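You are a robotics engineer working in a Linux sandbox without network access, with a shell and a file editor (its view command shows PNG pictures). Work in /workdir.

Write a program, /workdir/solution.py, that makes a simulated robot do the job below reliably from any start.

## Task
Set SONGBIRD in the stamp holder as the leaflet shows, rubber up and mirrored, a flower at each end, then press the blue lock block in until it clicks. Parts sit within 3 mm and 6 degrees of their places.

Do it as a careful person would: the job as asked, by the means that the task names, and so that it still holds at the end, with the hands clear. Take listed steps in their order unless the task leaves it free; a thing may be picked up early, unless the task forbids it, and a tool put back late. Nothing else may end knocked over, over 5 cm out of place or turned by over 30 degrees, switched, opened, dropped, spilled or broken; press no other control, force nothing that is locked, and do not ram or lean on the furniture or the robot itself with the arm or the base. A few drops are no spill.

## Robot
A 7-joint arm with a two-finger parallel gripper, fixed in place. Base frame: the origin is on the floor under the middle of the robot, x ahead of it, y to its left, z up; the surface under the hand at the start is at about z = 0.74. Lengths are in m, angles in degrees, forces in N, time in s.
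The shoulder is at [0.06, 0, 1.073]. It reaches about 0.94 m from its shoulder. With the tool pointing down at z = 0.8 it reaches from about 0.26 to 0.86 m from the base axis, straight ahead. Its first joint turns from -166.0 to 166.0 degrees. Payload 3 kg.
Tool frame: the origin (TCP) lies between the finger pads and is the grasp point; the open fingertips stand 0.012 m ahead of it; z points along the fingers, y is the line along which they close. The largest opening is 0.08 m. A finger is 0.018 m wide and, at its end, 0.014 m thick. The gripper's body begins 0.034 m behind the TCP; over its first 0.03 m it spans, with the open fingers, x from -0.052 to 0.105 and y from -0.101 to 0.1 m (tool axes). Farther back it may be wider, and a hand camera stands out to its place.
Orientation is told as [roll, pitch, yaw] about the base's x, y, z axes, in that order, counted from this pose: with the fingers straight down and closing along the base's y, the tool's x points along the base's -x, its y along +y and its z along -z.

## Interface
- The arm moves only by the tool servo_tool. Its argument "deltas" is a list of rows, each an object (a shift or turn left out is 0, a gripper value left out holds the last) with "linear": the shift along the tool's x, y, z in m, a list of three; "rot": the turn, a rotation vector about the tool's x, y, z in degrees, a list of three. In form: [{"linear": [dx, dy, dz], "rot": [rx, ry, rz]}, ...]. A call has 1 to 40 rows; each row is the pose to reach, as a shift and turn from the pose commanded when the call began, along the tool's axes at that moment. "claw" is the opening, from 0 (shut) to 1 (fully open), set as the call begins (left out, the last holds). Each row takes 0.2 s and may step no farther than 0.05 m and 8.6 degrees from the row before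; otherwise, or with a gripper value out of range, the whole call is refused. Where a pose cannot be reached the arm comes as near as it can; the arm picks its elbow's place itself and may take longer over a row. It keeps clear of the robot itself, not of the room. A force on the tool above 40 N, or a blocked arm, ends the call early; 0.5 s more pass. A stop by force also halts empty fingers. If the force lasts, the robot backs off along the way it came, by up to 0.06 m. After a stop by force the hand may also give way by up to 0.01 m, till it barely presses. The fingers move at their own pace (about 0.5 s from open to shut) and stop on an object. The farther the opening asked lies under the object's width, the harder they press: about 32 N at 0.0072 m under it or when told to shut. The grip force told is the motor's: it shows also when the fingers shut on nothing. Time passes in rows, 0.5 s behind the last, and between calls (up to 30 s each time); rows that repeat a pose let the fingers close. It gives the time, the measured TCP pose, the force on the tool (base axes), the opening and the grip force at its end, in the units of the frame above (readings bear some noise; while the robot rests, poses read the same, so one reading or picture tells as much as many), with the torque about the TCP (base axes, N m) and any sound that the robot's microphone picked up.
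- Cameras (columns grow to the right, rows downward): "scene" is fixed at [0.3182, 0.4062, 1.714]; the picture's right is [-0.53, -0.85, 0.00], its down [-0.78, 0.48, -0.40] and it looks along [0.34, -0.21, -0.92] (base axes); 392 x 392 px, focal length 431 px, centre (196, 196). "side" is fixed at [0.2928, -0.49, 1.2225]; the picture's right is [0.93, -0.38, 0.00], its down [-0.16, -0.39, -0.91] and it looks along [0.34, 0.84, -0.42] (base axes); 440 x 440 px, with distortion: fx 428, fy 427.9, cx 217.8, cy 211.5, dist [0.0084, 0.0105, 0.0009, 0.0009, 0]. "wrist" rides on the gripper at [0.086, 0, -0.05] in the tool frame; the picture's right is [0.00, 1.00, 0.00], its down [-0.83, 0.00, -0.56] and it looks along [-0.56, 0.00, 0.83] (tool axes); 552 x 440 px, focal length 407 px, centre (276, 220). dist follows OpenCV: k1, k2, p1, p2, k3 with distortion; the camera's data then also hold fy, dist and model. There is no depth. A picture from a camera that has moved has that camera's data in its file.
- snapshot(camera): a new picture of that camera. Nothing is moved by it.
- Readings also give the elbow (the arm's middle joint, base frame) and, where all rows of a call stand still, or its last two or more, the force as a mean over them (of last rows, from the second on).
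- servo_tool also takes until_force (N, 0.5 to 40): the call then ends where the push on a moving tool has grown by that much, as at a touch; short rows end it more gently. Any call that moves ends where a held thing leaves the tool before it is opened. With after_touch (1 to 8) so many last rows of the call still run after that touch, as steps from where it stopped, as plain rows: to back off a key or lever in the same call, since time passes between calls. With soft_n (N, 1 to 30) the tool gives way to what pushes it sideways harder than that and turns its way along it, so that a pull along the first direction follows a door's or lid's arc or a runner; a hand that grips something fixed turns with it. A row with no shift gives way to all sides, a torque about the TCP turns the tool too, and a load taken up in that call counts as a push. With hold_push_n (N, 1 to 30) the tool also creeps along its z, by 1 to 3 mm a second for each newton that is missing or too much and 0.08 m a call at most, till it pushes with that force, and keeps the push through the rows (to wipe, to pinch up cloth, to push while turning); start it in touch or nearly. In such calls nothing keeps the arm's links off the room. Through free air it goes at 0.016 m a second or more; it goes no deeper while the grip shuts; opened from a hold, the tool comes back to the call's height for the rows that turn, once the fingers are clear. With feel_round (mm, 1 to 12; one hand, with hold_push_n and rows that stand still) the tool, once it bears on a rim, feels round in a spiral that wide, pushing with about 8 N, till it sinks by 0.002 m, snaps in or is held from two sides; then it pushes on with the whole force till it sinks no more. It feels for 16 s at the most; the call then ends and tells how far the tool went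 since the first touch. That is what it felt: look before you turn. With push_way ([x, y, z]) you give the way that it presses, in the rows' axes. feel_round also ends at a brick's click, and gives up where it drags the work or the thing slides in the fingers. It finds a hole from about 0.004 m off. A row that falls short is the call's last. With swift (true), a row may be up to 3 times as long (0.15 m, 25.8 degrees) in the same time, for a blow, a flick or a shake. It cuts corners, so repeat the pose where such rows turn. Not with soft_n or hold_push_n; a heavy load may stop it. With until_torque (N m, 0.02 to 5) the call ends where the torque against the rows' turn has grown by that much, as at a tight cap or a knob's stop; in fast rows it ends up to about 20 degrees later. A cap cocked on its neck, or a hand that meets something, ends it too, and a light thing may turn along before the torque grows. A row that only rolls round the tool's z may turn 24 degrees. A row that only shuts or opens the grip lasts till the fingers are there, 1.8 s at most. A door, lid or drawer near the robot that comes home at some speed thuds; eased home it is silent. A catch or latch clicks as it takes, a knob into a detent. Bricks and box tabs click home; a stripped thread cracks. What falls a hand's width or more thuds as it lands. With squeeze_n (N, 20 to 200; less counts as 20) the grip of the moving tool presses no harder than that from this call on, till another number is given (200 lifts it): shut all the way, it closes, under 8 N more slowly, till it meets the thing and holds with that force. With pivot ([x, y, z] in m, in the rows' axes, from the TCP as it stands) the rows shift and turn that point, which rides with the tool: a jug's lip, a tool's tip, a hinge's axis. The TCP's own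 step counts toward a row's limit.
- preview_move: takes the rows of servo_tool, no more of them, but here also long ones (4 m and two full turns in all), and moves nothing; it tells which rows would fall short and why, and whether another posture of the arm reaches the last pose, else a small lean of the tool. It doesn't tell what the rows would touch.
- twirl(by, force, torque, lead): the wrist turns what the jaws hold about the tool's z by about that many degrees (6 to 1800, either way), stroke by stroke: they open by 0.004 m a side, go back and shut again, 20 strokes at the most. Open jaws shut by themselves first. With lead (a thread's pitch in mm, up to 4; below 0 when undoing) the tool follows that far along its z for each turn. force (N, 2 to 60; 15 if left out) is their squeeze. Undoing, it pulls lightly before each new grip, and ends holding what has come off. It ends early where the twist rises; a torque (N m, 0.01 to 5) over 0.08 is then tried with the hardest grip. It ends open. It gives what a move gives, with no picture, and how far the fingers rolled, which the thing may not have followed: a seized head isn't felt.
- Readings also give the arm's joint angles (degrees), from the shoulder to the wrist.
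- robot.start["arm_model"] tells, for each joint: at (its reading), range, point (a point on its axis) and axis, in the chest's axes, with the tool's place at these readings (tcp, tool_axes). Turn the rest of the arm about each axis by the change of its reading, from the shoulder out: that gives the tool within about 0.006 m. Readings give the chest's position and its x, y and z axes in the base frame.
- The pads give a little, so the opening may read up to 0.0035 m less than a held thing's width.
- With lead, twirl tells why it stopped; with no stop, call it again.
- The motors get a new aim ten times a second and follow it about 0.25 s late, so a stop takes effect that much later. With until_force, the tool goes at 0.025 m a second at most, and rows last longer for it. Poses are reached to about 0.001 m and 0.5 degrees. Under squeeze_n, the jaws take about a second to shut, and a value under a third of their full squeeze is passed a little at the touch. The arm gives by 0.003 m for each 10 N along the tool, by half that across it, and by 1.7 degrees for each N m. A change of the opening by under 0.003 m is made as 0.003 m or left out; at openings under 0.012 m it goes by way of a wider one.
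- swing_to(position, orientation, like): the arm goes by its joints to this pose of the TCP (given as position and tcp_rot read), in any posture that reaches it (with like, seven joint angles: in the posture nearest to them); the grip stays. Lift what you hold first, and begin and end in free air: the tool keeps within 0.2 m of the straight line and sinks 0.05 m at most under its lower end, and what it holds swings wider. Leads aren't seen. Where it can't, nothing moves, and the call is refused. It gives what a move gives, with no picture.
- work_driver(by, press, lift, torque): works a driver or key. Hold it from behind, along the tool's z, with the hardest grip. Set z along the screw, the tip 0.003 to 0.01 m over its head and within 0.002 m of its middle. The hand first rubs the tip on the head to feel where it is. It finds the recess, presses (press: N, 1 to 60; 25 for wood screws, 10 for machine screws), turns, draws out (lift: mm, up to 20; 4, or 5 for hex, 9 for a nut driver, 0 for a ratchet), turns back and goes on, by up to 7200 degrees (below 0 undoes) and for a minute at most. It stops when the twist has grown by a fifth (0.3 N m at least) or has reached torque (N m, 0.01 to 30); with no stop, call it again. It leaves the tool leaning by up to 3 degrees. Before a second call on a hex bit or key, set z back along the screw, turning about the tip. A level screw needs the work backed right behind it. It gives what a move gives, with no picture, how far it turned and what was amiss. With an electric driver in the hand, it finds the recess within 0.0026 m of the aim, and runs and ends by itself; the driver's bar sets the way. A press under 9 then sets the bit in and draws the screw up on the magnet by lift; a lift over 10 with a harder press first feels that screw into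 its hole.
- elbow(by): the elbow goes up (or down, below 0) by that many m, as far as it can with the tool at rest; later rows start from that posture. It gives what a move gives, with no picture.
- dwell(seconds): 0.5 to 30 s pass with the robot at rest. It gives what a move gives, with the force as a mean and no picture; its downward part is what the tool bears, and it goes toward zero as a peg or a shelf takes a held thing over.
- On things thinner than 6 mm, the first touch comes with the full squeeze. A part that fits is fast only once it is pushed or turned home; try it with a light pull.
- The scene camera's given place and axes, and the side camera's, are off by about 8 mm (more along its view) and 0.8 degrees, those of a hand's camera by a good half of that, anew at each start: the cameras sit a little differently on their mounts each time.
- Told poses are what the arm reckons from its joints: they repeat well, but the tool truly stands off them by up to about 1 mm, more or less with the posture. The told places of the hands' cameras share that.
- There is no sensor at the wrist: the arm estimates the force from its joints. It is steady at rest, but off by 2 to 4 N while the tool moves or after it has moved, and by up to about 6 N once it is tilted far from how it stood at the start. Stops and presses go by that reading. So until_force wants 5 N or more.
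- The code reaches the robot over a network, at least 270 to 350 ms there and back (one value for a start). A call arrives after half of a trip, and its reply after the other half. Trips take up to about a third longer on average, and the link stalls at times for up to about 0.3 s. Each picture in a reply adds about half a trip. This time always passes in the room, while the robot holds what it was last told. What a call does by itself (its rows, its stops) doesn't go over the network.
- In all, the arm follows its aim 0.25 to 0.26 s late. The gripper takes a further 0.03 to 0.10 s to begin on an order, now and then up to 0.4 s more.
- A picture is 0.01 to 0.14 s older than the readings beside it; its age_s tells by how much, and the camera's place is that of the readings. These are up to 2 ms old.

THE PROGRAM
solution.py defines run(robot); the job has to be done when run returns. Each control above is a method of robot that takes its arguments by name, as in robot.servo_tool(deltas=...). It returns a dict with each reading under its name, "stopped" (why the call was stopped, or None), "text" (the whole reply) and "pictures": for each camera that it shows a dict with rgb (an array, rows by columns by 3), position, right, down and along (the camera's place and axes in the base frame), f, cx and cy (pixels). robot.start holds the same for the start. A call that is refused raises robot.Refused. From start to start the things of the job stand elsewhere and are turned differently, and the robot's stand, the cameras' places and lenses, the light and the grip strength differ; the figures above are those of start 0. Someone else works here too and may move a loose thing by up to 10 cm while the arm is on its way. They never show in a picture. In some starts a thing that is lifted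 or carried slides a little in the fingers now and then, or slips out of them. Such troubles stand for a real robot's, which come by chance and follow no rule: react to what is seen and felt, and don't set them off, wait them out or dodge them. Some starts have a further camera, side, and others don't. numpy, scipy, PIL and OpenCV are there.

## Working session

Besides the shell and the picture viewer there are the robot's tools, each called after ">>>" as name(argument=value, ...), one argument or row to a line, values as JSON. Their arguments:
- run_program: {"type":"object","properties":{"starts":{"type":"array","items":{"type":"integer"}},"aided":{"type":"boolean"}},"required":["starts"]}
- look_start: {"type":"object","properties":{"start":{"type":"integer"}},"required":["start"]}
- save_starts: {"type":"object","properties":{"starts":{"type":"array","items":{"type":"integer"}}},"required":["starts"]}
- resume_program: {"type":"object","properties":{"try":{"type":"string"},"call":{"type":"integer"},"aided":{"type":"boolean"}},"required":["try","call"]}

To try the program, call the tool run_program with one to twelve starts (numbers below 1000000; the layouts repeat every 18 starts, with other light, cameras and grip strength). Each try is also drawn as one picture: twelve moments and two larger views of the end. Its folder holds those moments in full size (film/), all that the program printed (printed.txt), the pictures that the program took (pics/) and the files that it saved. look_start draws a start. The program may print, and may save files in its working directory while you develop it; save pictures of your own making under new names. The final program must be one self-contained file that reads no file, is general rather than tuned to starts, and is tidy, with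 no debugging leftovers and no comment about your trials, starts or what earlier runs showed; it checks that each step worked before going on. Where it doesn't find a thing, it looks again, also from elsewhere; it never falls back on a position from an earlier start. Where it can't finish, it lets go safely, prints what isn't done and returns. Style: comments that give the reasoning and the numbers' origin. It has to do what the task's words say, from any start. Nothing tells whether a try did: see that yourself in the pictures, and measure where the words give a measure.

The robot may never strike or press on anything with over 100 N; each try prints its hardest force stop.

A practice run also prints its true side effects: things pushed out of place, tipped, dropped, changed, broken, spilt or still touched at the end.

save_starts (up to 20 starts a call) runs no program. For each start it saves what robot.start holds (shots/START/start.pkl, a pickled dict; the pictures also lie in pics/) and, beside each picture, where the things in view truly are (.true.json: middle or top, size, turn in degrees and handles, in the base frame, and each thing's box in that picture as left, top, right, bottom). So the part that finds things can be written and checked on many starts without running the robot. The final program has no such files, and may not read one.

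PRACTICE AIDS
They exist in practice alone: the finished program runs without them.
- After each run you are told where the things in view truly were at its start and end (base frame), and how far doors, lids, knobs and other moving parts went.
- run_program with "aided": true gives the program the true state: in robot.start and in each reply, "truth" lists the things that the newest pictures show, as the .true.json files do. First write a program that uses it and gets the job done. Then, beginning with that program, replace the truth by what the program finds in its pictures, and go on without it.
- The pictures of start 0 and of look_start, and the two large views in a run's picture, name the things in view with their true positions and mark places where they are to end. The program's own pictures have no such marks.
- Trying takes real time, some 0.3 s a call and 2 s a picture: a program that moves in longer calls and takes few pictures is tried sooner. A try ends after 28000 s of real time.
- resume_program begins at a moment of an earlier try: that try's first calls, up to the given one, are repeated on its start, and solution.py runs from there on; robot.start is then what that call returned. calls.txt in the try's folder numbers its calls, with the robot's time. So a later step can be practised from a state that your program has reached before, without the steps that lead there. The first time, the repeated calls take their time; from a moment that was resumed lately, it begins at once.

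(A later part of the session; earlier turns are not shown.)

```bash
cd /workdir/dev; cat p2.py
```

```text
# ------------------------------------------------------------------------------------ pictures

class View:
    """A picture, its camera's pose (x right, y down, z ahead) and its colours sorted by thing."""

    def __init__(self, picture):
        self.rgb = picture['rgb'].astype(np.float32)
        u, _, vt = np.linalg.svd(np.array([picture[axis] for axis in ('right', 'down', 'along')]).T)
        self.told = self.cam = Pose(picture['position'], u @ vt)
        self.f = picture['f']
        self.centre = np.array([picture['cx'], picture['cy']]) - 0.5    # pixel i spans i to i + 1
        self.open = np.pad(np.ones(np.array(self.rgb.shape[:2]) - 6, np.uint8), 3)
        r, g, b = np.moveaxis(self.rgb, 2, 0)
        # Each map is high on its thing and low around it. They are sums of channels, not ratios,
        # so that blur does not shift their edges.
        self.maps = {'brass': (r + g) / 2, 'wood': r - g, 'rubber': -g, 'lock': b - g, 'paper': b}
        # Ratios hold in light and shade. Rubber gives 0.45 here; wood, brass and the base under 0.15.
        # So 0.2 is surely rubber, and next to that a pixel that is half rubber, half wood gives 0.12.
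        r, g, b = np.moveaxis(cv2.GaussianBlur(self.rgb, (0, 0), 0.6), 2, 0)
        redness = np.minimum(r - g, r - 2 * g + b) / (r + g + 20)
        self.red = np.clip(redness / 0.24, 0, 1) * cv2.dilate(np.uint8(redness > 0.2), np.ones((5, 5), np.uint8))
        self.blue = ((b - g) / (b + g + 20) > 0.09) & (b > 1.5 * r)
        self.green = ((g - r) / (g + r + 10) > 0.1) & ~self.blue

    def project(self, points, cam=None):
        cam = cam or self.cam
        q = (np.asarray(points) - cam.p) @ cam.R
        return q[..., :2] / np.maximum(q[..., 2:], MM) * self.f + self.centre

    def on_level(self, pixels, z):
        """Where the pixels' rays meet the level z."""
        flat = (np.asarray(pixels, float) - self.centre) / self.f
        rays = np.concatenate([flat, np.ones_like(flat[..., :1])], -1) @ self.cam.R.T
        return self.cam.p + rays * (z - self.cam.p[2]) / np.minimum(rays[..., 2:], -0.05)

    def sample(self, image, points):
        uv = self.project(points)
        return map_coordinates(np.asarray(image, np.float32), [uv[..., 1], uv[..., 0]], order=1)

    def shows(self, points):
        return self.sample(self.open, points) > 0.99

    def cover(self, points, margin):
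        """Marks the hull of the points, grown by so many pixels, as hidden."""
        hull = cv2.convexHull(np.clip(self.project(points), -3000, 3000).astype(np.int32))
        cv2.fillConvexPoly(self.open, hull, 0)
        cv2.polylines(self.open, [hull], True, 0, 2 * margin)

    def cover_edges(self, box):
        for a, b in itertools.combinations(range(8), 2):
            if a ^ b in (1, 2, 4):      # these corners differ along one axis only
                points = np.linspace(*box.corners()[[a, b]], 30)
                points = points[(points - self.cam.p) @ self.cam.R[:, 2] > 0.02]
                cv2.polylines(self.open, [np.round(self.project(points)).astype(np.int32)], False, 0, 4)

    def cover_rubber(self, shape, pose):
        for depth in (0, RUBBER_TOP - HALF_HEIGHT) * bool(shape.loops):
            loops = [np.round(self.project(pose(loop - depth * UP))).astype(np.int32) for loop in shape.loops]
            cv2.polylines(cv2.fillPoly(self.open, loops, 0), loops, True, 0, 4)

    def edge_field(self):
        """The edges as complex numbers of length 0 to 1 and of twice their normal's angle, so that
        light to dark counts like dark to light. A change of 3 % a pixel gives half the length."""
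        down, right = np.gradient(np.log(cv2.GaussianBlur(self.rgb, (0, 0), 0.8) + 20), axis=(0, 1))
        field = np.mean((right + 1j * down) ** 2, 2)
        return field / (abs(field) + 0.03 ** 2) * self.open

    def find_edges(self, name, points, outwards, ways, reach):
        """Searches across the given edge points, so many pixels each way, for the steepest fall of
        that map (with no name, for any change of colour). Gives the spots, the normals, the falls."""
        uv = self.project(points)
        way = unit(self.project(points + 0.1 * MM * ways) - uv)
        normal = np.c_[way[:, 1], -way[:, 0]]
        normal *= np.sign(np.sum(normal * (self.project(points + 0.1 * MM * outwards) - uv), 1))[:, None]
        steps = np.arange(-reach - 1.5, reach + 1.6, 0.5)
        spots = (uv[:, None, None] + steps[:, None, None] * normal[:, None, None]
                 + np.array([[-1.0], [0.0], [1.0]]) * way[:, None, None])

        def fall_of(image):
            across = map_coordinates(image, [spots[..., 1], spots[..., 0]], order=1, mode='nearest').mean(2)
            return -2 * gaussian_filter1d(across, 1.3, order=1, axis=1, mode='nearest')

        fall = fall_of(self.maps[name]) if name else np.sqrt(sum(fall_of(self.rgb[..., c]) ** 2 for c in range(3)))
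        i, each = fall[:, 3:-3].argmax(1) + 3, np.arange(len(points))
        a, b, c = fall[each, i - 1], fall[each, i], fall[each, i + 1]
        peak = steps[i] + 0.5 * np.clip(0.5 * (a - c) / np.minimum(a - 2 * b + c, -1e-6), -1, 1)
        return uv + peak[:, None] * normal, normal, b


# An edge set is (map's name, points, outward normals, directions), in the thing's own frame.

def unhidden(edges, view, pose, others, share=0.995):
    """The part of an edge set that is in the picture and not behind one of the other boxes."""
    name, points, outwards, ways = edges
    beside = pose(points + 0.7 * MM * outwards)
    keep = view.shows(beside)
    for box in others:
        keep &= ~box.cuts(view.cam.p, beside, share)
    return name, points[keep], outwards[keep], ways[keep]


def rim_edges(others=()):
    """The brass rim's outer edge: in any light, brass is brighter than the base and its own flank."""
    points, ways = along_loop(rectangle(*RIM_HALF), 2.5 * MM)
    return lambda view, pose: [unhidden(('brass', points, np.cross(ways, UP), ways), view, pose, others)]


def block_edges(kind, others=(), on_mat=True, body=True):
    """A block's outline against what lies behind it, and its rubber's outline against the wood.
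    On the mat, the parts of the outline that have one of the other boxes behind them are left out."""
    shape = SHAPES[kind]

    def edges(view, pose):
        eye, sets = pose.inv()(view.cam.p), []
        if body:
            points, ways = along_loop(shape.body[hull_of(view, pose(shape.body))], 2 * MM)
            # Seen from low down, the rubber hides part of the far edge.
            bare = (points[:, 2] < HALF_HEIGHT - MM) | (view.sample(view.red, pose(points)) < 0.5)
            points, ways = points[bare], ways[bare]
            outwards = unit(np.cross(ways, points - eye))
            outwards *= np.sign(np.sum(outwards * points, 1))[:, None]
            name = 'lock' if kind == 'lock' else 'wood' if on_mat else None
            sets.append(unhidden((name, points, outwards, ways), view, pose, others, np.inf if on_mat else 0.995))
        if shape.loops and unit(eye - RUBBER_TOP * UP)[2] > 0.1:
            # Where the rubber's dark flank faces the camera, its outline is the flank's foot.
            points, outwards = shape.glyph.copy(), np.cross(shape.glyph_way, UP)
            points[np.sum((eye - points) * outwards, 1) > 0, 2] = HALF_HEIGHT
            sets.append(unhidden(('rubber', points, outwards, shape.glyph_way), view, pose, others))
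        return sets
    return edges


def all_edges(kind, others):
    """The edges of a block in the fingers or tumbled: as above, and the creases between its faces
    in view. These stand in for the rubber, which may be out of sight."""
    outline = block_edges(kind, others, on_mat=False)

    def edges(view, pose):
        eye, sets = pose.inv()(view.cam.p), outline(view, pose)
        for a, b, *normals in SHAPES[kind].edges:
            if min(normals @ (eye - a)) > 5 * MM:
                way = unit(b - a)
                points = a + np.outer(np.arange(2 * MM, norm(b - a) - MM, 2 * MM), way)
                outwards, ways = (np.tile(v, (len(points), 1)) for v in (unit(np.cross(way, eye - a)), way))
                sets.append(unhidden((None, points, outwards, ways), view, pose, others, 0.95))
        return sets
    return edges


def fit(pose, edges_of, views, reaches, spread, axes=np.eye(3), mount=None):
    """Moves a pose until the thing's edges lie on those in the views.

    reaches are the search widths (pixels) of the rounds, spread how far off the first guess may be
    (mm and degrees, in the given axes). With a mount, the camera's error is fitted too. Gives the
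    pose, the mount and, for each edge set, the share of its points that lie on an edge.
    """
    guess, free = pose, 6 if mount is None else 12
    # The mount's spread is the robot's stated one: some 5 mm and half a degree.
    stiffness = (np.r_[spread, 5, 5, 5, 0.5, 0.5, 0.5] * np.tile(np.repeat([MM, DEG], 3), 2))[:free] ** -2.0

    def moved(step):
        return pose.nudged(step[:6], axes), mount and mount.nudged(step[6:], np.eye(3))

    def misses(at, seat):
        return [np.sum((view.project(at(points), seat and view.told @ seat) - spots) * normals, 1)
                for view, points, spots, normals, _ in found]

    for reach in reaches:
        found = []
        for view in views:
            view.cam = view.told @ mount if mount else view.cam
            for name, points, outwards, ways in edges_of(view, pose):
                if len(points):
                    found.append((view, points, *view.find_edges(
                        name, pose(points), outwards @ pose.R.T, ways @ pose.R.T, reach)))
        if not found:
            return guess, mount, np.zeros(1)
        strong = np.concatenate([falls > 4 for *_, falls in found])     # grain alone stays under 4
        for _ in range(3):
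            miss = np.concatenate(misses(pose, mount))
            slopes = np.array([np.concatenate(misses(*moved(e))) - miss for e in np.eye(free) * 1e-6]).T / 1e-6
            weights = strong / (1 + (miss / max(reach / 4, 0.6)) ** 2)
            drift = guess.step_to(pose, axes)
            if mount:
                drift = np.r_[drift, Pose().step_to(mount, np.eye(3))]
            pose, mount = moved(-np.linalg.solve(slopes.T @ (slopes * weights[:, None]) + np.diag(stiffness),
                                                 slopes.T @ (weights * miss) + stiffness * drift))
    # A point lies on an edge if it is within 1.2 pixels or, close up, the shapes' own 0.4 mm of it.
    support = [np.mean((abs(miss) < max(1.2, 0.4 * MM * view.f / norm(pose.p - view.cam.p))) & (falls > 4))
               for miss, (view, *_, falls) in zip(misses(pose, mount), found)]
    return pose, mount, np.array(support)


def overlap(view, image, polygons, around):
    """The shared and the joint area of a painted shape and an image of shares (0 to 1), within the
    hull of some points. polygons are lists of 3-D loops, each list painted even-odd."""
    around = view.project(around)
    low = np.maximum(around.min(0).astype(int) - 1, 0)
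    high = np.minimum(around.max(0).astype(int) + 3, image.shape[::-1])
    if (high - low).min() < 2:
        return 0, 0
    window = np.s_[low[1]:high[1], low[0]:high[0]]
    fine = np.zeros(3 * (high - low)[::-1], np.uint8)
    for loops in polygons:
        cv2.fillPoly(fine, [np.round(((view.project(c) - low) * 3 + 1) * 8).astype(np.int32) for c in loops],
                     255, shift=3)
    painted = cv2.resize(fine, tuple(high - low), interpolation=cv2.INTER_AREA) / 255
    judged = cv2.fillConvexPoly(np.zeros(painted.shape, np.uint8),
                                cv2.convexHull(np.round(around - low).astype(np.int32)), 1) * view.open[window]
    seen = image[window].astype(float)
    return np.sum(np.minimum(painted, seen) * judged), np.sum(np.maximum(painted, seen) * judged)


def hull_of(view, points):
    """Those of the points that make their outline in the picture, in order."""
    return cv2.convexHull(view.project(points).astype(np.float32), returnPoints=False)[:, 0]


def colour_areas(view, kind, pose, whole):
    """The shared and the joint area of the picture's blue and the lock's outline, or of its red and
    that block's rubber, flanks included. That is judged on the rubber's face, or on the whole block."""
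    shape = SHAPES[kind]
    if kind == 'lock':
        body = pose(shape.body)
        return overlap(view, view.blue, [[body[hull_of(view, body)]]], pose(1.35 * shape.body))
    depths = (0, 0.8 * MM, 1.5 * MM) if pose.inv()(view.cam.p)[2] > HALF_HEIGHT else ()
    levels = (-HALF_HEIGHT if whole else HALF_HEIGHT, RUBBER_TOP)
    return overlap(view, view.red, [[pose(loop - depth * UP) for loop in shape.loops] for depth in depths],
                   pose(np.concatenate([rectangle(*shape.half[:2] + 0.5 * MM, z) for z in levels])))


def colour_match(view, kind, pose):
    shared, joint = colour_areas(view, kind, pose, False)
    return shared / max(joint, 1)


PATCH = np.stack([*np.meshgrid(*[np.arange(-16, 16.1, 0.8) * MM] * 2), np.zeros((41, 41))], -1)


def glyph_patterns():
    """Each glyph at each 6 degrees, painted on PATCH about its centroid, for a first guess."""
    guesses, patterns = [], []
    for kind in GLYPHS:
        for yaw in range(0, 360, 6):
            R = turn('z', yaw)
            fine = cv2.fillPoly(np.zeros((164, 164), np.uint8), [
                np.round((loop @ R.T)[:, :2] / (0.2 * MM) + 81.5).astype(np.int32) for loop in SHAPES[kind].loops], 255)
            middle = np.argwhere(fine).mean(0)[::-1] - 81.5
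            fine = np.roll(fine, -np.round(middle).astype(int), (1, 0))
            pattern = cv2.GaussianBlur(cv2.resize(fine, (41, 41), interpolation=cv2.INTER_AREA) / 255, (0, 0), 0.9)
            patterns.append(unit((pattern - pattern.mean()).ravel()))
            guesses.append((kind, Pose([*(-middle * 0.2 * MM), 0], R)))
    return guesses, np.array(patterns, np.float32)


GLYPH_GUESSES, GLYPH_PATTERNS = glyph_patterns()
# A block stands flat on a known level. Its size in the picture would tell its height only to 1 %.
STANDING = (5, 5, 0.1, 0.1, 0.1, 15)


def blobs(view, mask, z, smallest, largest):
    """The patches of a mask that are whole in the picture and of that area (mm^2, across the line
    of sight) if they lie at the level z. Gives each one's mask and its middle on that level."""
    count, labels, stats, middles = cv2.connectedComponentsWithStats(mask.astype(np.uint8))
    cut = np.unique(labels[view.open == 0])
    for label in range(1, count):
        middle = view.on_level(middles[label], z)
        ray = (middle - view.cam.p) @ view.cam.R
        area = stats[label, cv2.CC_STAT_AREA] * (ray[2] / view.f / MM) ** 2 * unit(ray)[2]
        if label not in cut and smallest < area < largest:
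            yield labels == label, middle


def read_glyph(view, mask, middle, others, on_mat):
    """The standing block whose rubber makes that red patch, or None."""
    red = view.red * cv2.dilate(mask.astype(np.uint8), np.ones((3, 3), np.uint8))
    patch = view.sample(red, middle + PATCH)
    if patch.sum() < 20 or unit(view.cam.p - middle)[2] < 0.4:      # seen flatter, the letters look alike
        return None
    middle = middle + np.tensordot(patch, PATCH) / patch.sum()
    patch = view.sample(red, middle + PATCH)
    likeness = GLYPH_PATTERNS @ unit((patch - patch.mean()).ravel())
    tried, best, best_score = [], None, 0
    for i in np.argsort(-likeness)[:60]:
        kind, offset = GLYPH_GUESSES[i]
        if likeness[i] < max(likeness.max() - 0.15, 0.55) or len(tried) == 5:
            break
        period = 180 if kind in ('I', 'N', 'O', 'flower') else 360
        if any(k == kind and abs(wrap((yaw - offset.yaw) * 360 / period)) < 50 for k, yaw in tried):
            continue
        tried.append((kind, offset.yaw))
        guess = offset.shifted(middle - (RUBBER_TOP - 0.8 * MM) * UP)
        scale = view.f * MM / norm(middle - view.cam.p)
        pose, _, support = fit(guess, block_edges(kind, others, on_mat), [view], (1 + scale, 1.5, 1.5), STANDING)
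        match = colour_match(view, kind, pose)
        # The body's outline has a say too: it alone tells which way a flower's block runs, and an I
        # from the rubber's flank of a block that lies on its side. Shade may hide most of it.
        score = match + 0.3 * support.mean()
        outline_due = 0.5 if kind == 'I' and not on_mat else 0.15
        if match > 0.68 and support[-1] > 0.7 and support[0] > outline_due and score > best_score:
            best, best_score = Block(kind, pose, seen_from=norm(pose.p - view.cam.p)), score
    return best


def read_foot(view, block, others):
    """Looks for the small letter on the block's end faces and turns its pose to suit."""
    for side in (-1, 1):
        face = block.pose(grid(np.arange(-3.6, 3.7, 0.4), [13 * side], np.arange(-5, 8.1, 0.4)) * MM)
        facing = unit(view.cam.p - face.mean(0)) @ block.pose.R[:, 1] * side
        # The print's strokes are 1 mm wide and blur away under about 0.9 pixels to the mm.
        if facing * view.f * MM / norm(view.cam.p - block.pose.p) < 0.9 or not view.shows(face).all():
            continue
        if any(box.cuts(view.cam.p, face, 1).any() for box in others):
            continue
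        shade = view.sample(view.rgb[..., 0], face).reshape(19, -1)
        dip = 1 - np.percentile(shade / np.percentile(shade, 80, axis=0), 4)
        if not 0.15 < dip < 0.3:
            if (dip >= 0.3) == (side > 0):
                block.pose = block.pose @ Pose(R=turn('z', 180))
            block.sure = True
    return block


def read_lock(view, _, middle, others, on_mat):
    """The standing lock block that makes that blue patch, or None."""
    guesses = [Pose(middle, turn('z', yaw)) for yaw in range(0, 180, 5)]
    first = max(guesses, key=lambda pose: colour_match(view, 'lock', pose))
    best, best_score = None, 0
    for yaw in (0, 90):
        pose, _, support = fit(first @ Pose(R=turn('z', yaw)), block_edges('lock', others, on_mat), [view],
                               (6, 3, 1.5, 1.5), STANDING)
        score = colour_match(view, 'lock', pose) + 0.3 * support.mean()
        if support.mean() > 0.7 and score > best_score:
            best, best_score = Block('lock', pose, seen_from=norm(pose.p - view.cam.p)), score
    return best


def blurred(field, pixels):
    return cv2.GaussianBlur(field.real, (0, 0), pixels) + 1j * cv2.GaussianBlur(field.imag, (0, 0), pixels)


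def odd_spots(view, z):
    """Spots on that level where the picture's open part has sharp edges of more than one direction
    within a block's width, the clearest first. The mat's lines and long straight edges don't count."""
    shade = (80 * np.log(cv2.GaussianBlur(view.rgb, (0, 0), 0.8) / 20 + 1)).astype(np.uint8)
    green = cv2.erode(view.green.astype(np.uint8), np.ones((5, 5), np.uint8))
    field = view.edge_field() * (cv2.Canny(shade, 15, 30, L2gradient=True) > 0) * (green == 0)
    field /= np.maximum(abs(field), 1e-6)
    size = HALF_LENGTH * view.f / (view.cam.p[2] - z)
    mixed = (cv2.GaussianBlur(abs(field), (0, 0), size) - abs(blurred(field, size))) * size
    # A block gives 0.5 to 2.5; what is left of the known things stays under 0.35.
    peaks = np.argwhere((mixed == cv2.dilate(mixed, np.ones((31, 31), np.uint8))) & (mixed > 0.35))
    return view.on_level(peaks[np.argsort(-mixed[tuple(peaks.T)]), ::-1], z)


def rough_poses(views, kind, places):
    """Scores and poses of the block with its middle at one of the places, which lie close together,
    by how well its edges lie along those in the views and its rubber on red. The turns tried are
    about 10 degrees apart, the places 4 mm; the blur bridges that."""
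    turns, shape, spot = Rotation.random(3000, random_state=0).as_matrix(), SHAPES[kind], places.mean(0)
    a, b, *normals = np.einsum('rij,ekj->krei', turns, shape.edges)
    top = spot + shape.top * turns[:, :, 2]
    score = np.zeros((len(turns), len(places)), np.float32)
    for view in views:
        stride = [1, view.open.shape[1]]
        moves = np.round(view.project(places) - view.project(spot)).astype(int) @ stride

        def taken(image, pixels):
            return image.take((np.round(pixels).astype(int) @ stride)[:, None] + moves, mode='clip')

        field = blurred(view.edge_field(), 2.5).astype(np.complex64)
        in_sight = np.sum(normals * (view.cam.p - spot - a), -1).max(0) > 0
        start, end = view.project(spot + a), view.project(spot + b)
        way = (end - start) @ [1, -1j]
        weights = -way ** 2 / np.maximum(abs(way), 1e-6) * in_sight
        weights = (weights / np.sqrt(abs(weights).sum(1, keepdims=True))).astype(np.complex64)
        for share, edge in itertools.product((0.15, 0.38, 0.62, 0.85), range(len(shape.edges))):
            score += (weights[:, edge, None] * taken(field, start[:, edge] + share * (end - start)[:, edge])).real
        # So weighted, the colour counts about half as much as all the edges.
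        colour = cv2.GaussianBlur(np.float32((view.blue if kind == 'lock' else view.red) * view.open), (0, 0), 7)
        facing = np.sum(turns[:, :, 2] * (view.cam.p - top), 1) > 0
        score += 25 * facing[:, None] * taken(colour, view.project(top))
    return [(score[i].max(), Pose(places[score[i].argmax()], turns[i])) for i in np.argsort(-score.max(1))[:12]]


def read_tumbled(views, kind, spot, solids):
    """The score and the pose of a block that lies any way up near the spot, on the solids, or None.
    Its body is found first, then which of that body's 24 like turns shows the rubber as the views do."""
    edges, shape, guesses = all_edges(kind, solids), SHAPES[kind], []

    def fitted(guess):
        pose, _, support = fit(guess, edges, views, (8, 5, 3, 1.5), (5, 5, 5, 10, 10, 10))
        shared, joint = np.sum([colour_areas(view, kind, pose, True) for view in views], 0)
        rests = abs(least_gap([shape.box(pose)], solids)) < 5 * MM
        # Upside down it shows no red, and none is due; 50 pixels on both sides make that a match.
        return support.mean() * rests, (shared + 50) / (joint + 50), pose

    for level in (-20, 0, 20, 40):      # from flat on the table to on top of the row
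        places = spot + grid(*[range(-24, 25, 4)] * 2, range(level - 8, level + 9, 4)) * MM
        room = np.min([box.distance(places) for box in solids], 0)
        places = places[(room > shape.half.min() - 2 * MM) & (room < norm(shape.half))]
        guesses += rough_poses(views, kind, places) if len(places) else []
    bodies = [fitted(pose) for _, pose in sorted(guesses, key=lambda guess: -guess[0])[:12]]
    if not bodies:
        return None
    body = max(bodies, key=lambda found: found[0] + found[1] / 4)[2]
    support, match, pose = max((fitted(body @ Pose(R=R)) for R in Rotation.create_group('O').as_matrix()),
                               key=lambda found: found[0] + found[1] / 2)
    log('tumbled', kind, round(support, 2), round(match, 2), fmt(pose))  # DEV
    return (support + match / 2, pose) if support > 0.62 and support + match / 2 > 1 else None


def level_grid(middle, yaw, half, cell):
    """Points on a level square about the middle; the first index runs along the yaw."""
    steps = np.arange(-half, half + cell / 2, cell)
    flat = np.stack([*np.meshgrid(steps, steps, indexing='ij'), np.zeros((len(steps),) * 2)], -1)
    return Pose(middle, turn('z', yaw))(flat)


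def find_mat(views, z, cell):
    """The pose of the mat-sized rectangle that holds the most green and the least else."""
    def votes(points):
        seen = sum(view.shows(points) * 1.0 for view in views)
        green = sum(view.sample(view.green * view.open, points) for view in views)
        # Arm and parts hide some green, so its absence counts for less than its presence.
        return np.where(seen > 0, 1.5 * green / np.maximum(seen, 1) - 0.5, 0).astype(np.float32)

    points = level_grid([0.5, 0, z], 0, 1.0, 5 * MM)
    patches = cv2.morphologyEx((votes(points) > 0.25).astype(np.uint8), cv2.MORPH_OPEN, np.ones((5, 5), np.uint8))
    count, labels, stats, _ = cv2.connectedComponentsWithStats(patches)
    if count < 2 or stats[1:, cv2.CC_STAT_AREA].max() * (5 * MM) ** 2 < 0.05:
        return None
    green = points[labels == 1 + stats[1:, cv2.CC_STAT_AREA].argmax()]
    _, sides, yaw = cv2.minAreaRect((green[:, :2] / MM).astype(np.float32))
    yaw += 90 * (sides[0] > sides[1])
    middle = green.mean(0)
    yaw += 180 * (turn('z', yaw)[:, 0] @ middle < 0)
    size = tuple(2 * int(round(half / cell)) + 1 for half in MAT_HALF[::-1])
    best, best_sum = None, -np.inf
    for way in yaw + np.arange(-1.5, 1.6, 0.5):
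        points = level_grid(middle, way, 0.6, cell)
        sums = cv2.boxFilter(votes(points), -1, size, borderType=cv2.BORDER_CONSTANT)
        if sums.max() > best_sum:
            best, best_sum = Pose(points[np.unravel_index(sums.argmax(), sums.shape)], turn('z', way)), sums.max()
    return best


def find_holder(view, z):
    """The holder's pose from one picture that shows its whole rim, or None: a bright frame of the
    rim's size with dark on all four sides, and the blue label at one corner."""
    cell, guesses = 2 * MM, []
    bright = np.log(view.maps['brass'] + 10)
    middle = view.on_level(view.centre, z)
    for yaw in range(0, 180, 3):
        points = level_grid(middle, yaw, 0.3, cell)
        top, seen = view.sample(bright, points), view.shows(points)
        steps = []
        for axis, band in ((0, (2, 15)), (1, (90, 2))):
            mean = cv2.blur(top, band[::-1])
            for side in (-1, 1):
                inside, outside = (side * int(round((RIM_HALF[axis] + d) / cell)) for d in (-3 * MM, 4 * MM))
                steps.append(np.where(np.roll(seen, -outside, axis),
                                      np.roll(mean, -inside, axis) - np.roll(mean, -outside, axis), -1))
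        score = np.min(steps, 0) + np.mean(steps, 0)
        guesses.append((score.max(), Pose(points[np.unravel_index(score.argmax(), score.shape)], turn('z', yaw))))
    for _, guess in sorted(guesses, key=lambda scored: -scored[0])[:5]:
        pose, _, support = fit(guess, rim_edges(), [view], (8, 5, 3, 1.5, 1.5), (10, 10, 15, 3, 3, 5))
        ends = [pose, pose @ Pose(R=turn('z', 180))]
        blue = [view.sample(view.blue, end(LABEL)).mean() for end in ends]
        if support.mean() > 0.75 and abs(blue[0] - blue[1]) > 0.12:
            return ends[int(np.argmax(blue))]
    return None


def find_leaflet(views, mat):
    """The leaflet's pose (the middle of its foot, z up the sheet), or None. Its foot and the lowest
    0.1 m of its sides stand against the table, which has less blue in it than paper."""
    points, ways = along_loop(np.array([[0, y * LEAFLET_HALF, z] for y, z in ((-1, 0), (1, 0), (1, 0.1), (-1, 0.1))]), 5 * MM)
    points, ways = points[points[:, 2] < 0.099], ways[points[:, 2] < 0.099]
    outwards = np.cross(ways, [1, 0, 0])
    guesses = [mat @ Pose([x * MM, y * MM, -MAT_THICKNESS], turn('yz', [LEAFLET_LEAN, yaw]))
               for x, y, yaw in grid(range(166, 215, 4), range(-180, 181, 6), range(-8, 9))]
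    inside, outside = (np.array([pose(points + by * outwards) for pose in guesses]) for by in (-4 * MM, 4 * MM))
    steps = sum(np.log((view.sample(view.maps['paper'], inside) + 10) / (view.sample(view.maps['paper'], outside) + 10))
                .clip(-0.25, 0.25) * view.shows(inside) * view.shows(outside) for view in views)
    pose, _, support = fit(guesses[steps.sum(1).argmax()],
                           lambda view, at: [unhidden(('paper', points, outwards, ways), view, at, ())],
                           views, (5, 3, 2), (5, 5, 1, 0.3, 0.5, 2), mat.R)
    log('leaflet', fmt(mat.inv() @ pose), support)  # DEV
    return pose if support.min() > 0.7 else None
```

```bash
cd /workdir/dev; cat p3.py; sed -n 1,260p p4.py
```

```text
# ------------------------------------------------------------------------------------ the arm

TOOL_DOWN = np.diag([-1.0, 1.0, -1.0])
SHOULDER = np.array([0.06, 0.0, 1.073])
FULL_OPENING, FINGER_TIP, FINGER_HALF = 0.08, 12 * MM, 9 * MM


def finger_boxes(tool, opening):
    """Each finger's tip as the robot's data give it, and its shank, which flares outwards."""
    half = opening / 2
    return [Box(tool @ Pose(R=turn('z', way)), low, high) for way in (0, 180) for low, high in (
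        ((-FINGER_HALF, half, -8 * MM), (FINGER_HALF, half + 14.5 * MM, FINGER_TIP)),
        ((-11 * MM, half + 2 * MM, -34 * MM), (11 * MM, half + 26 * MM, -8 * MM)))]


def body_boxes(tool):
    """The gripper's bar, the box and the camera on its two sides, and the wrist, with 2 mm to spare."""
    return [Box(tool, np.array(low) * MM, np.array(high) * MM) for low, high in (
        ((-22, -103, -60), (22, 103, -32)), ((-34, -104, -110), (34, 104, -55)),
        ((-54, -19, -80), (0, 19, -32)), ((0, -16, -100), (107, 16, -32)), ((-80, -80, -260), (80, 80, -110)))]


def hand_boxes(tool, opening):
    return finger_boxes(tool, opening) + body_boxes(tool)


def least_gap(boxes, others):
    """The least room between any of the boxes and any of the others, by separating axes."""
    (pa, Ra, ha), (pb, Rb, hb) = ([np.array(column) for column in zip(*((b.pose.p, b.pose.R.T, b.half) for b in group))]
                                  for group in (boxes, others))
    shape = (len(boxes), len(others), 3, 3)
    Ra, Rb = np.broadcast_to(Ra[:, None], shape), np.broadcast_to(Rb[None], shape)
    crossed = np.cross(Ra[:, :, :, None], Rb[:, :, None]).reshape(*shape[:2], 9, 3)
    axes = np.concatenate([Ra, Rb, np.where(norm(crossed)[..., None] > 1e-3, unit(crossed), UP)], 2)
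    gaps = (abs(np.einsum('abkx,abx->abk', axes, pb[None] - pa[:, None]))
            - np.einsum('abki,ai->abk', abs(axes @ Ra.swapaxes(2, 3)), ha)
            - np.einsum('abki,bi->abk', abs(axes @ Rb.swapaxes(2, 3)), hb))
    return gaps.max(2).min()


def bearing(point):
    return np.arctan2(point[1], point[0] - SHOULDER[0]) / DEG


def lean_and_yaw(tool):
    """Splits the tool's turn into a lean (rotation vector) and a yaw, counted as the last joint runs."""
    axis = np.cross(-UP, tool.R[:, 2])
    lean = unit(axis) * np.arctan2(norm(axis), -tool.R[2, 2])
    middle = bearing(tool.p) + 45       # the last joint's range, -209 to 119, has its middle there
    return lean, middle + wrap(Pose(R=spin(-lean) @ tool.R @ TOOL_DOWN).yaw - middle)


def stretch(tool):
    """From shoulder to wrist. The wrist lies 0.207 m behind the TCP and 0.088 m off the tool's axis."""
    way = tool.p - 0.207 * tool.R[:, 2] - SHOULDER
    along = way @ tool.R[:, 2]
    return np.hypot(along, norm(way - along * tool.R[:, 2]) - 0.088)


def wrist_bend(tool):
    """The sixth joint's angle, reckoned in the arm's plane with the elbow up. The upper arm spans
    0.327 m and the forearm 0.393 m, at 12 degrees to its axis."""
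    out = unit((tool.p - SHOULDER) * [1, 1, 0])
    pitch = np.arctan2(tool.R[:, 2] @ out, tool.R[2, 2]) % (2 * np.pi)
    wrist = (tool.p - SHOULDER) @ (UP + 1j * out) - (0.207 - 0.088j) * np.exp(1j * pitch)
    corner = np.arccos(np.clip((abs(wrist) ** 2 + 0.393 ** 2 - 0.327 ** 2) / (2 * 0.393 * abs(wrist)), -1, 1))
    return (pitch - np.angle(wrist) - corner) / DEG - 12


def reachable(tool):
    """The arm's links span 0.719 m and the sixth joint ends at -33 degrees. The last joint turns 164
    degrees either way from its middle, of which the lean and the elbow's swing may use up some 9."""
    return (0.3 < stretch(tool) < 0.714 and wrist_bend(tool) > -20
            and abs(lean_and_yaw(tool)[1] - bearing(tool.p) - 45) < 155)


def between(start, goal, step):
    """Poses from start (left out) to goal, at most that step and 8 degrees apart."""
    (lean_a, yaw_a), (lean_b, yaw_b) = lean_and_yaw(start), lean_and_yaw(goal)
    degrees = abs(yaw_b - yaw_a) + norm(lean_b - lean_a) / DEG
    count = max(1, int(np.ceil(max(norm(goal.p - start.p) / step, degrees / 8))))
    return [Pose(start.p + (goal.p - start.p) * k,
                 spin(lean_a + (lean_b - lean_a) * k) @ turn('z', yaw_a + (yaw_b - yaw_a) * k) @ TOOL_DOWN)
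            for k in np.arange(1, count + 1) / count]


Grip = namedtuple('Grip', 'cost tool opening pose')     # pose is that of the block
PAD = grid(np.arange(-8, 9, 2), [0], np.arange(-7, 12, 2)) * MM
HAND_CORNERS = np.concatenate([box.corners() for box in hand_boxes(Pose(), 0.03)])
LEANS = np.arange(-55, 56)
LEANING_UPS = np.array([(turn('y', lean) @ TOOL_DOWN)[2] for lean in LEANS])    # the vertical in the tool's frame


def quarter_turns(face):
    """How many it takes to stand a block up that lies on the face with that normal."""
    return 1 + face[..., 2]


def best_release(shape, in_hand):
    """The cost and the lean of the hand with which a block held like that is best let go on the mat.
    The hand leans only so far before it meets the mat, but a block that is well past its balance
    falls the rest of the way. Each quarter turn that it then lacks to stand upright costs 100."""
    faces, tipping = resting_face(shape, LEANING_UPS @ in_hand.R)
    room = (LEANING_UPS @ HAND_CORNERS.T).min(1) - (LEANING_UPS @ in_hand(shape.body).T).min(1)
    costs = 100 * quarter_turns(faces) + 20 * tipping + 4 * np.maximum(2 - room / MM, 0)
    costs[(room < 0.3 * MM) | (tipping > 0.75)] = np.inf
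    return costs.min(), LEANS[costs.argmin()]


@functools.lru_cache(None)
def ways_to_grip(kind, up):
    """The ways to take a block from above if the vertical runs so in its frame, best first: by any
    pair of faces, off its middle, and leaning to gain reach or room or to stand it up. Gives each
    one's cost and the tool's pose in the block's frame."""
    shape, up, ways = SHAPES[kind], np.array(up), []
    lowest = (shape.body @ up).min()
    for across in np.r_[np.eye(3), -np.eye(3)]:
        if abs(across @ up) > 0.65:
            continue
        down = unit(across * (across @ up) - up)
        frame = Pose(across * (across @ shape.box(Pose()).pose.p), np.c_[np.cross(across, down), across, down])
        for lean in range(-56, 57, 4):
            R = frame.R @ turn('y', lean)
            deepest = lowest + 1.8 * MM - (HAND_CORNERS @ R.T @ up).min()
            for shift, rise in grid(range(-12, 13, 3), range(0, 22, 2)):
                tool = Pose(frame([shift * MM, 0, -deepest - rise * MM]), R)
                share = np.mean(np.all(abs(tool(PAD)) < shape.half, 1))
                if share > 0.2:
                    # With 0.6 of the pad on it the block is held well; a pad on the rubber is a last resort.
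                    cost = abs(lean) / 10 + abs(shift) / 6 + 20 * abs(share - 0.6) + 8 * abs(across[2])
                    ways.append((cost + best_release(shape, tool.inv())[0], tool))
    return sorted(ways, key=lambda way: way[0])


class Arm:
    """Moves the tool to poses in the base frame and takes the wrist camera's pictures."""

    def __init__(self, robot):
        self.robot = robot
        self.clicked = False        # whether a snap was heard since this was last cleared
        self.take(robot.start)
        self.aim = self.pose
        self.mount = Pose()         # the wrist camera's true pose, seen from its told one
        self.calibrated = False
        self.first_seat = self.seat = self.pose.inv() @ View(robot.start['pictures']['wrist']).told
        self.seat_steps = []

    def take(self, reading):
        self.reading = reading
        self.pose = Pose(reading['position'], turn('xyz', reading['tcp_rot']) @ TOOL_DOWN)
        self.opening = reading['grip_width']
        self.clicked |= any(word in str(reading.get('heard')) for word in ('snap', 'click'))

    def run(self, poses, **options):
        """Goes through the poses and rests there. Gives the reason if the move was stopped."""
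        poses = poses + poses[-1:]
        for first in range(0, len(poses), 40):
            part = poses[first:first + 40]
            steps = [self.aim.step_to(pose, self.aim.R) for pose in part]
            self.take(self.robot.servo_tool(deltas=[
                {'linear': step[:3].tolist(), 'rot': (step[3:] / DEG).tolist()} for step in steps], **options))
            log('   move', fmt(part[-1]), options or '', 'err', part[-1].step_to(self.pose, np.eye(3)) / np.repeat([MM, DEG], 3), 't', self.reading['t'], 'F', self.reading['force'], 'w', self.opening, 'J', np.array(self.reading['joint angles']).round().astype(int), self.reading['stopped'] or '', extras(self.reading))  # DEV
            # Rows count from the pose last commanded, which is not told. The joints stick up to
            # 0.5 mm off it, so it is tracked by reckoning and drawn only partly to the readings.
            if self.reading['stopped'] or not self.pose.near(part[-1], 4 * MM, 2):
                self.aim = self.pose
                return self.reading['stopped'] or 'the arm fell short'
            self.aim = part[-1].nudged(0.3 * part[-1].step_to(self.pose, np.eye(3)), np.eye(3))
        return None

    def move(self, goal, step=0.04, **options):
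        return self.run(between(self.aim, goal, step), **options)

    def raise_elbow(self):
        """The elbow drifts aside as the hand turns, by some 15 degrees of the third joint for each
        quarter turn. Left so, it ends at a joint's limit, and the told poses lose their accuracy."""
        for _ in range(2):
            if abs(self.reading['joint angles'][2]) > 20:
                self.take(self.robot.elbow(by=0.3))
                log('   elbow', np.array(self.reading['joint angles']).round().astype(int), self.aim.step_to(self.pose, np.eye(3)) / np.repeat([MM, DEG], 3))  # DEV
                self.aim = self.pose

    def wound_up(self):
        """Whether the first and third joints have turned far against each other."""
        return abs(self.reading['joint angles'][2]) > 80

    def unwind(self):
        """Takes the plain posture for the present pose, with the arm's joints in one upright plane."""
        self.take(self.robot.swing_to(position=self.reading['position'], orientation=self.reading['tcp_rot'],
                                      like=[float(bearing(self.pose.p)), -12, 0, 135, 0, 57, 0]))
        log('   unwind', np.array(self.reading['joint angles']).round().astype(int), self.aim.step_to(self.pose, np.eye(3)) / np.repeat([MM, DEG], 3), self.reading['stopped'], self.reading['t'])  # DEV
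        self.aim = self.pose

    def grip(self, opening):
        self.run([self.aim], claw=float(np.clip(opening / FULL_OPENING, 0, 1)))

    def push(self, force, **options):
        """Pushes along the fingers with that force for two seconds."""
        self.take(self.robot.servo_tool(deltas=[{}] * 10, hold_push_n=force, **options))
        log('   push', force, options or '', fmt(self.pose), 'F', self.reading.get('mean force'), self.reading['stopped'] or '', extras(self.reading))  # DEV
        self.aim = self.pose

    def look(self):
        """A wrist picture. Its tool is the TCP's pose when it was taken."""
        view = View(self.robot.snapshot(camera='wrist')['pictures']['wrist'])
        # The camera's pose is told more finely than the tool's, so the tool's is taken from it.
        self.seat_steps.append(self.first_seat.step_to(self.pose.inv() @ view.told, np.eye(3)))
        self.seat = self.first_seat.nudged(np.median(self.seat_steps, 0), np.eye(3))
        view.tool, view.cam = view.told @ self.seat.inv(), view.told @ self.mount
        log('   look', keep(view, self))  # DEV
        return view


# ------------------------------------------------------------------------------------ the job

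class Job:
    """What is known of the bench, and the steps of the work."""

    def __init__(self, robot):
        self.arm = Arm(robot)
        self.mat = self.holder = self.leaflet = None
        self.holder_home = None     # where the holder lay before the robot shifted it
        self.shifts = 0
        self.loose = []             # the blocks that lie about
        self.row = []               # the parts that are set, with their poses in the holder's frame
        self.checked = True         # whether the row has been seen to be right since it was last disturbed
        self.locked = False
        self.held = None            # the block in the fingers, with its pose in the tool's frame
        self.gripped = None         # that pose as it was when gripped, or after its last slide
        self.slipped = None         # the block that last slipped out, at the place where it did
        self.barred = []            # poses of the tool that the arm failed to get to

    # ---------------------------------------------------------------- room

    def on_mat(self, point):
        return np.all(abs(self.mat.inv()(point)[:2]) < MAT_HALF)

    def level_at(self, point):
        """The height of what a block would stand on there: the mat or the table."""
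        return self.mat.p[2] - (0 if self.on_mat(point) else MAT_THICKNESS)

    def leaflet_box(self):
        """The leaflet and its prop; till it is found, all places where it could stand."""
        if self.leaflet:
            return Box(self.leaflet, (-4 * MM, -LEAFLET_HALF - 8 * MM, -0.1), (0.25, LEAFLET_HALF + 8 * MM, 0.31))
        # The scene camera alone places the mat only to about 30 mm.
        foot = LEAFLET_FOOT - (0 if self.arm.calibrated else 30 * MM)
        return Box(self.mat @ Pose([foot, 0, -MAT_THICKNESS], turn('y', LEAFLET_LEAN - 2)), (0, -1, -0.1), (0.5, 1, 0.32))

    def tall_boxes(self):
        return [self.leaflet_box(), *(Box(self.mat, *wall) for wall in WALLS)]

    def holder_boxes(self):
        return [Box(self.holder, BASE_LOW, BASE_HIGH),
                Box(self.holder, (-RIM_HALF[0], -RIM_HALF[1], BASE_HIGH[2]), (*RIM_HALF, 0))]

    def holder_parts(self):
        """As above, but with the trough open."""
        return [Box(self.holder, *part) for part in HOLDER_PARTS]

    def past_edge(self, points):
        """How far the points lie past the mat's near edge; below 0 they are over the bare table."""
        return self.mat.inv()(points)[..., 0] + MAT_HALF[0]

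    def row_boxes(self):
        return [part.shape.box(self.holder @ part.pose) for part in self.row]

    def held_boxes(self, tool):
        return [self.held.shape.box(tool @ self.held.pose)] if self.held else []

    def rail_boxes(self):
        return [Box(self.mat, *rail) for rail in RAILS]

    def bench_boxes(self):
        return [Box(self.mat, (-2, -2, -1), (2, 2, -MAT_THICKNESS)),
                Box(self.mat, (-MAT_HALF[0], -MAT_HALF[1], -MAT_THICKNESS), (*MAT_HALF, 0)), *self.rail_boxes()]

    def obstacles(self, but=()):
        return [*self.bench_boxes(), *self.tall_boxes(), *self.holder_parts(), *self.row_boxes(),
                *(block.box for block in self.loose if block not in but)]

    def on_holder(self, block):
        """Whether a loose block lies in or on the holder rather than beside it."""
        x, y, z = self.holder.inv()(block.pose.p)
        return abs(x) < BASE_HIGH[0] and abs(y) < BASE_HIGH[1] and z > BASE_HIGH[2]

    def stands(self, block):
        """Whether it stands upright on the mat or the table, which is where a scan finds it."""
        return block.upright and abs(block.pose.p[2] - HALF_HEIGHT - self.level_at(block.pose.p)) < 4 * MM

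    def headroom(self, tool):
        """How far hand and load are above the level for travel: 9 mm over a filled holder."""
        top = self.mat.p[2] + 44 * MM
        if self.holder:
            top = max(top, self.holder(rectangle(*RIM_HALF, 16 * MM))[:, 2].max(),
                      *(block.pose.p[2] + norm(block.shape.half) for block in self.loose))
        boxes = hand_boxes(tool, self.arm.opening) + self.held_boxes(tool)
        return min(box.pose.p[2] - abs(box.pose.R[2]) @ box.half for box in boxes) - top - 9 * MM

    def above(self, tool):
        """The pose, raised to the level for travel if it is lower."""
        return tool.shifted(max(0, -self.headroom(tool)) * UP)

    def off_leaflet(self, tool):
        """Whether the hand is clear there of the leaflet and the walls."""
        return least_gap(hand_boxes(tool, FULL_OPENING), self.tall_boxes()) > MM

    def usable(self, tool):
        """Whether the pose is in reach, and unlike those that the arm failed to get to."""
        return reachable(tool) and not any(tool.near(old.at_height(tool.p[2]), 25 * MM, 12) for old in self.barred)

    def route(self, goal):
        """A way through free air to the goal: straight, or else drawn back from the leaflet. A block
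        is carried at 0.1 m a second, so that it doesn't fly far if it slips."""
        start, step = self.above(self.arm.aim), 0.02 if self.held else 0.035
        for back in (0, 0.03, 0.06, 0.1, 0.15):
            away = -back * self.mat.R[:, 0]
            corners = [start, start.shifted(away), goal.shifted(away), goal] if back else [start, goal]
            poses = [self.above(pose) for a, b in zip(corners, corners[1:]) for pose in between(a, b, step)]
            if all(self.off_leaflet(pose) and stretch(pose) < 0.716 for pose in poses[:-1]):
                return [start] + poses if norm(start.p - self.arm.aim.p) > MM else poses
        raise Trouble('found no free way')

    def follow(self, corners, step=0.04, **options):
        """Moves straight from corner to corner, minding what is held. Gives why it stopped, if so."""
        corners = [self.arm.aim] + corners
        stopped = self.arm.run([pose for a, b in zip(corners, corners[1:]) for pose in between(a, b, step)], **options)
        if self.held and self.arm.opening < self.width_held() - 4 * MM:
            self.slipped, self.held = Block(self.held.kind, self.arm.pose @ self.held.pose), None
            raise Trouble(f'{self.slipped.kind} slipped out of the fingers')
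        return stopped

    def travel(self, goal, **options):
        for _ in range(2):
            self.arm.raise_elbow()
            if self.arm.wound_up() and not self.held:
                # High up and drawn in, the arm has room to change its posture.
                self.follow(self.route(Pose(SHOULDER, turn('z', bearing(goal.p))) @ Pose([0.45, 0, -0.04], TOOL_DOWN)), 0.045)
                self.arm.unwind()
            stopped = self.follow(self.route(goal), 0.045, **options)
            if not stopped:
                return
        self.barred.append(goal)
        raise Trouble(f'a move was stopped: {stopped}')

    def lower(self, tool):
        """Goes down to the pose, or till the force grows by 8 N. A stop takes 0.25 s, so the last
        4 mm, where a touch is due, are done at 4 mm a second. Gives why it stopped, if so."""
        near = tool.shifted(4 * MM * UP)
        return self.follow([near], 3 * MM, until_force=8) or self.follow([tool], 0.8 * MM, until_force=8)

    def width_held(self):
        return 2 * self.held.shape.half[abs(self.held.pose.R[1]).argmax()]

    # ---------------------------------------------------------------- looking

    def look(self):
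        """A wrist picture with the fingers masked, and what they hold measured and masked."""
        view = self.arm.look()
        hidden = [box.corners() for box in finger_boxes(view.tool, self.arm.opening)]
        if self.held:
            self.measure_held(view)
            # What shows between the fingers, beyond the block, is seen too flatly to be measured.
            hidden += [np.concatenate(hidden), self.held_boxes(view.tool)[0].corners()]
        for corners in hidden:
            view.cover(corners, 5 if self.arm.calibrated else 45)       # a mount 10 mm off: 45 pixels
        return view

    def measure_held(self, view):
        """Measures how the block sits in the fingers. Its distance from the camera shows poorly, so
        it is taken to sit as it was gripped unless another pose fits clearly better: first one that
        has slid up or down, and only if none fits, one that has slid aside or swung."""
        tool, kind = view.tool, self.held.kind
        edges = all_edges(kind, self.row_boxes() + self.holder_boxes())

        def fitted(aside, down, swing):
            guess = tool @ self.gripped.nudged(np.array([aside * MM, 0, 0, 0, swing * DEG, 0]), np.eye(3))
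            pose, _, support = fit(guess.shifted(-down * MM * UP), edges, [view], (6, 3, 1.5),
                                   (0.3, 0.5, 1, 0.2, 0.15 + abs(swing) / 5, 0.5), tool.R)
            # The rubber may be all but out of the picture, so 600 pixels of a fair match are added.
            shared, joint = colour_areas(view, kind, pose, False)
            return (shared + 0.7 * 600) / (joint + 600) + support[0] / 2 + support[1:].sum() / 4, tool.inv() @ pose

        score, self.held.pose = fitted(0, 0, 0)
        # A true fit scores about 1.65, and seldom under 1.4.
        for guesses, margin, least in ((grid([0], (-4, -2, 2, 4, 6, 8, 10), [0]), 0.08, 1.38),
                                       (grid((-3, 0, 3), (-3, 0, 3, 6, 9), (0, -10, 10, -20, 20)), 0.4, 1.5)):
            best, pose = max((fitted(*guess) for guess in guesses), key=lambda found: found[0])
            log('   searched', round(score, 2), round(best, 2), self.gripped.step_to(pose, np.eye(3)) / np.repeat([MM, DEG], 3)) if best > max(score + margin, least) else None  # DEV
            if best > max(score + margin, least):
                score, self.held.pose = best, pose
                self.gripped = pose
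            if score > 1.2:
                break
        log('held', round(score, 2), self.gripped.step_to(self.held.pose, np.eye(3)) / np.repeat([MM, DEG], 3), fmt(self.held.pose))  # DEV

    def look_at(self, target, distance, yaw=None, pitch=30, merit=None):
        """Takes a picture of the target from the reachable pose nearest to that yaw (else the present
        one) and pitch. The camera looks straight down at a pitch of 34; 0 has the fingers plumb."""
        yaw = lean_and_yaw(self.arm.aim)[1] if yaw is None else yaw
        # The fingers hide the picture's foot, so the target is put 6 degrees over its middle.
        ahead = (self.arm.seat @ self.arm.mount)(distance * np.array([0, -0.1, 1]))
        choices = []
        for way, lean in grid(yaw + np.arange(-180, 180, 15), (30, 20, 10, 0, -10, -20)):
            R = turn('yz', [lean, way]) @ TOOL_DOWN
            tool = Pose(target - R @ ahead, R)
            if self.usable(tool):
                # With the wrist nearly straight, small turns of the hand swing the whole arm about.
                cost = abs(lean_and_yaw(tool)[1] - yaw) / 10 + abs(lean - pitch) + 2 * max(0, 25 - wrist_bend(tool))
                choices.append((cost - (merit(tool(self.arm.seat.p)) if merit else 0), tool))
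        for _, tool in sorted(choices, key=lambda choice: choice[0]):
            if self.headroom(tool) >= 0 and self.off_leaflet(tool):
                self.travel(tool)
                return self.look()
        raise Trouble('found no place to look from')

    def locate_mat(self):
        """Finds the mat roughly, by the scene camera, or failing that by the wrist camera."""
        z = TABLE_Z + MAT_THICKNESS
        for camera in ('scene', 'wrist', 'scene'):
            self.mat = find_mat([View(self.arm.robot.snapshot(camera=camera)['pictures'][camera])], z, 5 * MM)
            if self.mat:
                return
            # The arm may be in the way: swing it aside, level, about the base.
            self.arm.move(Pose(R=turn('z', -25 * np.sign(self.arm.aim.p[1]))) @ self.arm.aim)
        raise Trouble('found no mat')

    def locate_holder(self):
        """Searches for the holder, first where it was or at the mat's near edge, then all around."""
        spots = [self.mat([x, y, 0]) for x, y in ((-0.11, 0), (0, 0), (-0.11, 0.2), (-0.11, -0.2), (-0.25, 0))]
        for pitch, (spot, way) in zip(itertools.cycle((30, 15)), itertools.product(
                ([self.holder.p] if self.holder else []) + spots, (0, 90))):
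            view = self.look_at(spot, 0.38, bearing(spot) + way, pitch)
            found = find_holder(view, self.mat.p[2] - BASE_LOW[2])
            log('holder found', fmt(found))  # DEV
            if found:
                if not (self.holder and found.near(self.holder, 20 * MM, 10)):
                    self.holder_home = found
                self.holder = found
                return view
        raise Trouble('found no holder')

    def calibrate(self):
        """Finds the camera's true seat: the one with which views from all round agree on the rim."""
        views = [self.locate_holder()]
        mount, holder = self.arm.mount, self.holder
        for way, pitch in ((-70, 0), (-30, 30), (20, 0), (70, 30), (120, 0), (170, 30)):
            view = self.look_at(holder.p, 0.25, bearing(holder.p) + way, pitch)
            *fitted, support = fit(holder, rim_edges(), views + [view], (24, 14, 8, 4, 2, 2), (10, 10, 10, 3, 3, 3),
                                   mount=mount)
            if support.min() > 0.7:     # else it has caught a wrong edge
                views.append(view)
                holder, mount = fitted
            log('calibrate', fmt(holder), Pose().step_to(mount, np.eye(3)) / np.repeat([MM, DEG], 3), support)  # DEV
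        if len(views) < 6:
            raise Trouble('the views of the holder do not agree')
        self.holder = self.holder_home = holder
        self.arm.mount = mount
        if holder.tilt < 1.5:       # it tells the mat's level, though an end over the edge may sag
            self.mat = self.mat.at_height(holder(grid((-0.08, 0.08), [0], [BASE_LOW[2]]))[:, 2].max())
        for view in views:
            view.cam = view.told @ mount
        return views

    def locate_leaflet(self):
        """Finds the leaflet, so that the hand may go beside it and closer to it."""
        views = [self.look_at(self.mat([0.19, y, 0.03]), 0.35, self.mat.yaw, 0) for y in (0.15, -0.15)]
        self.leaflet = find_leaflet(views, self.mat)

    def scan(self, view):
        """Brings the list of loose blocks up to date with a picture. Gives those that it shows."""
```

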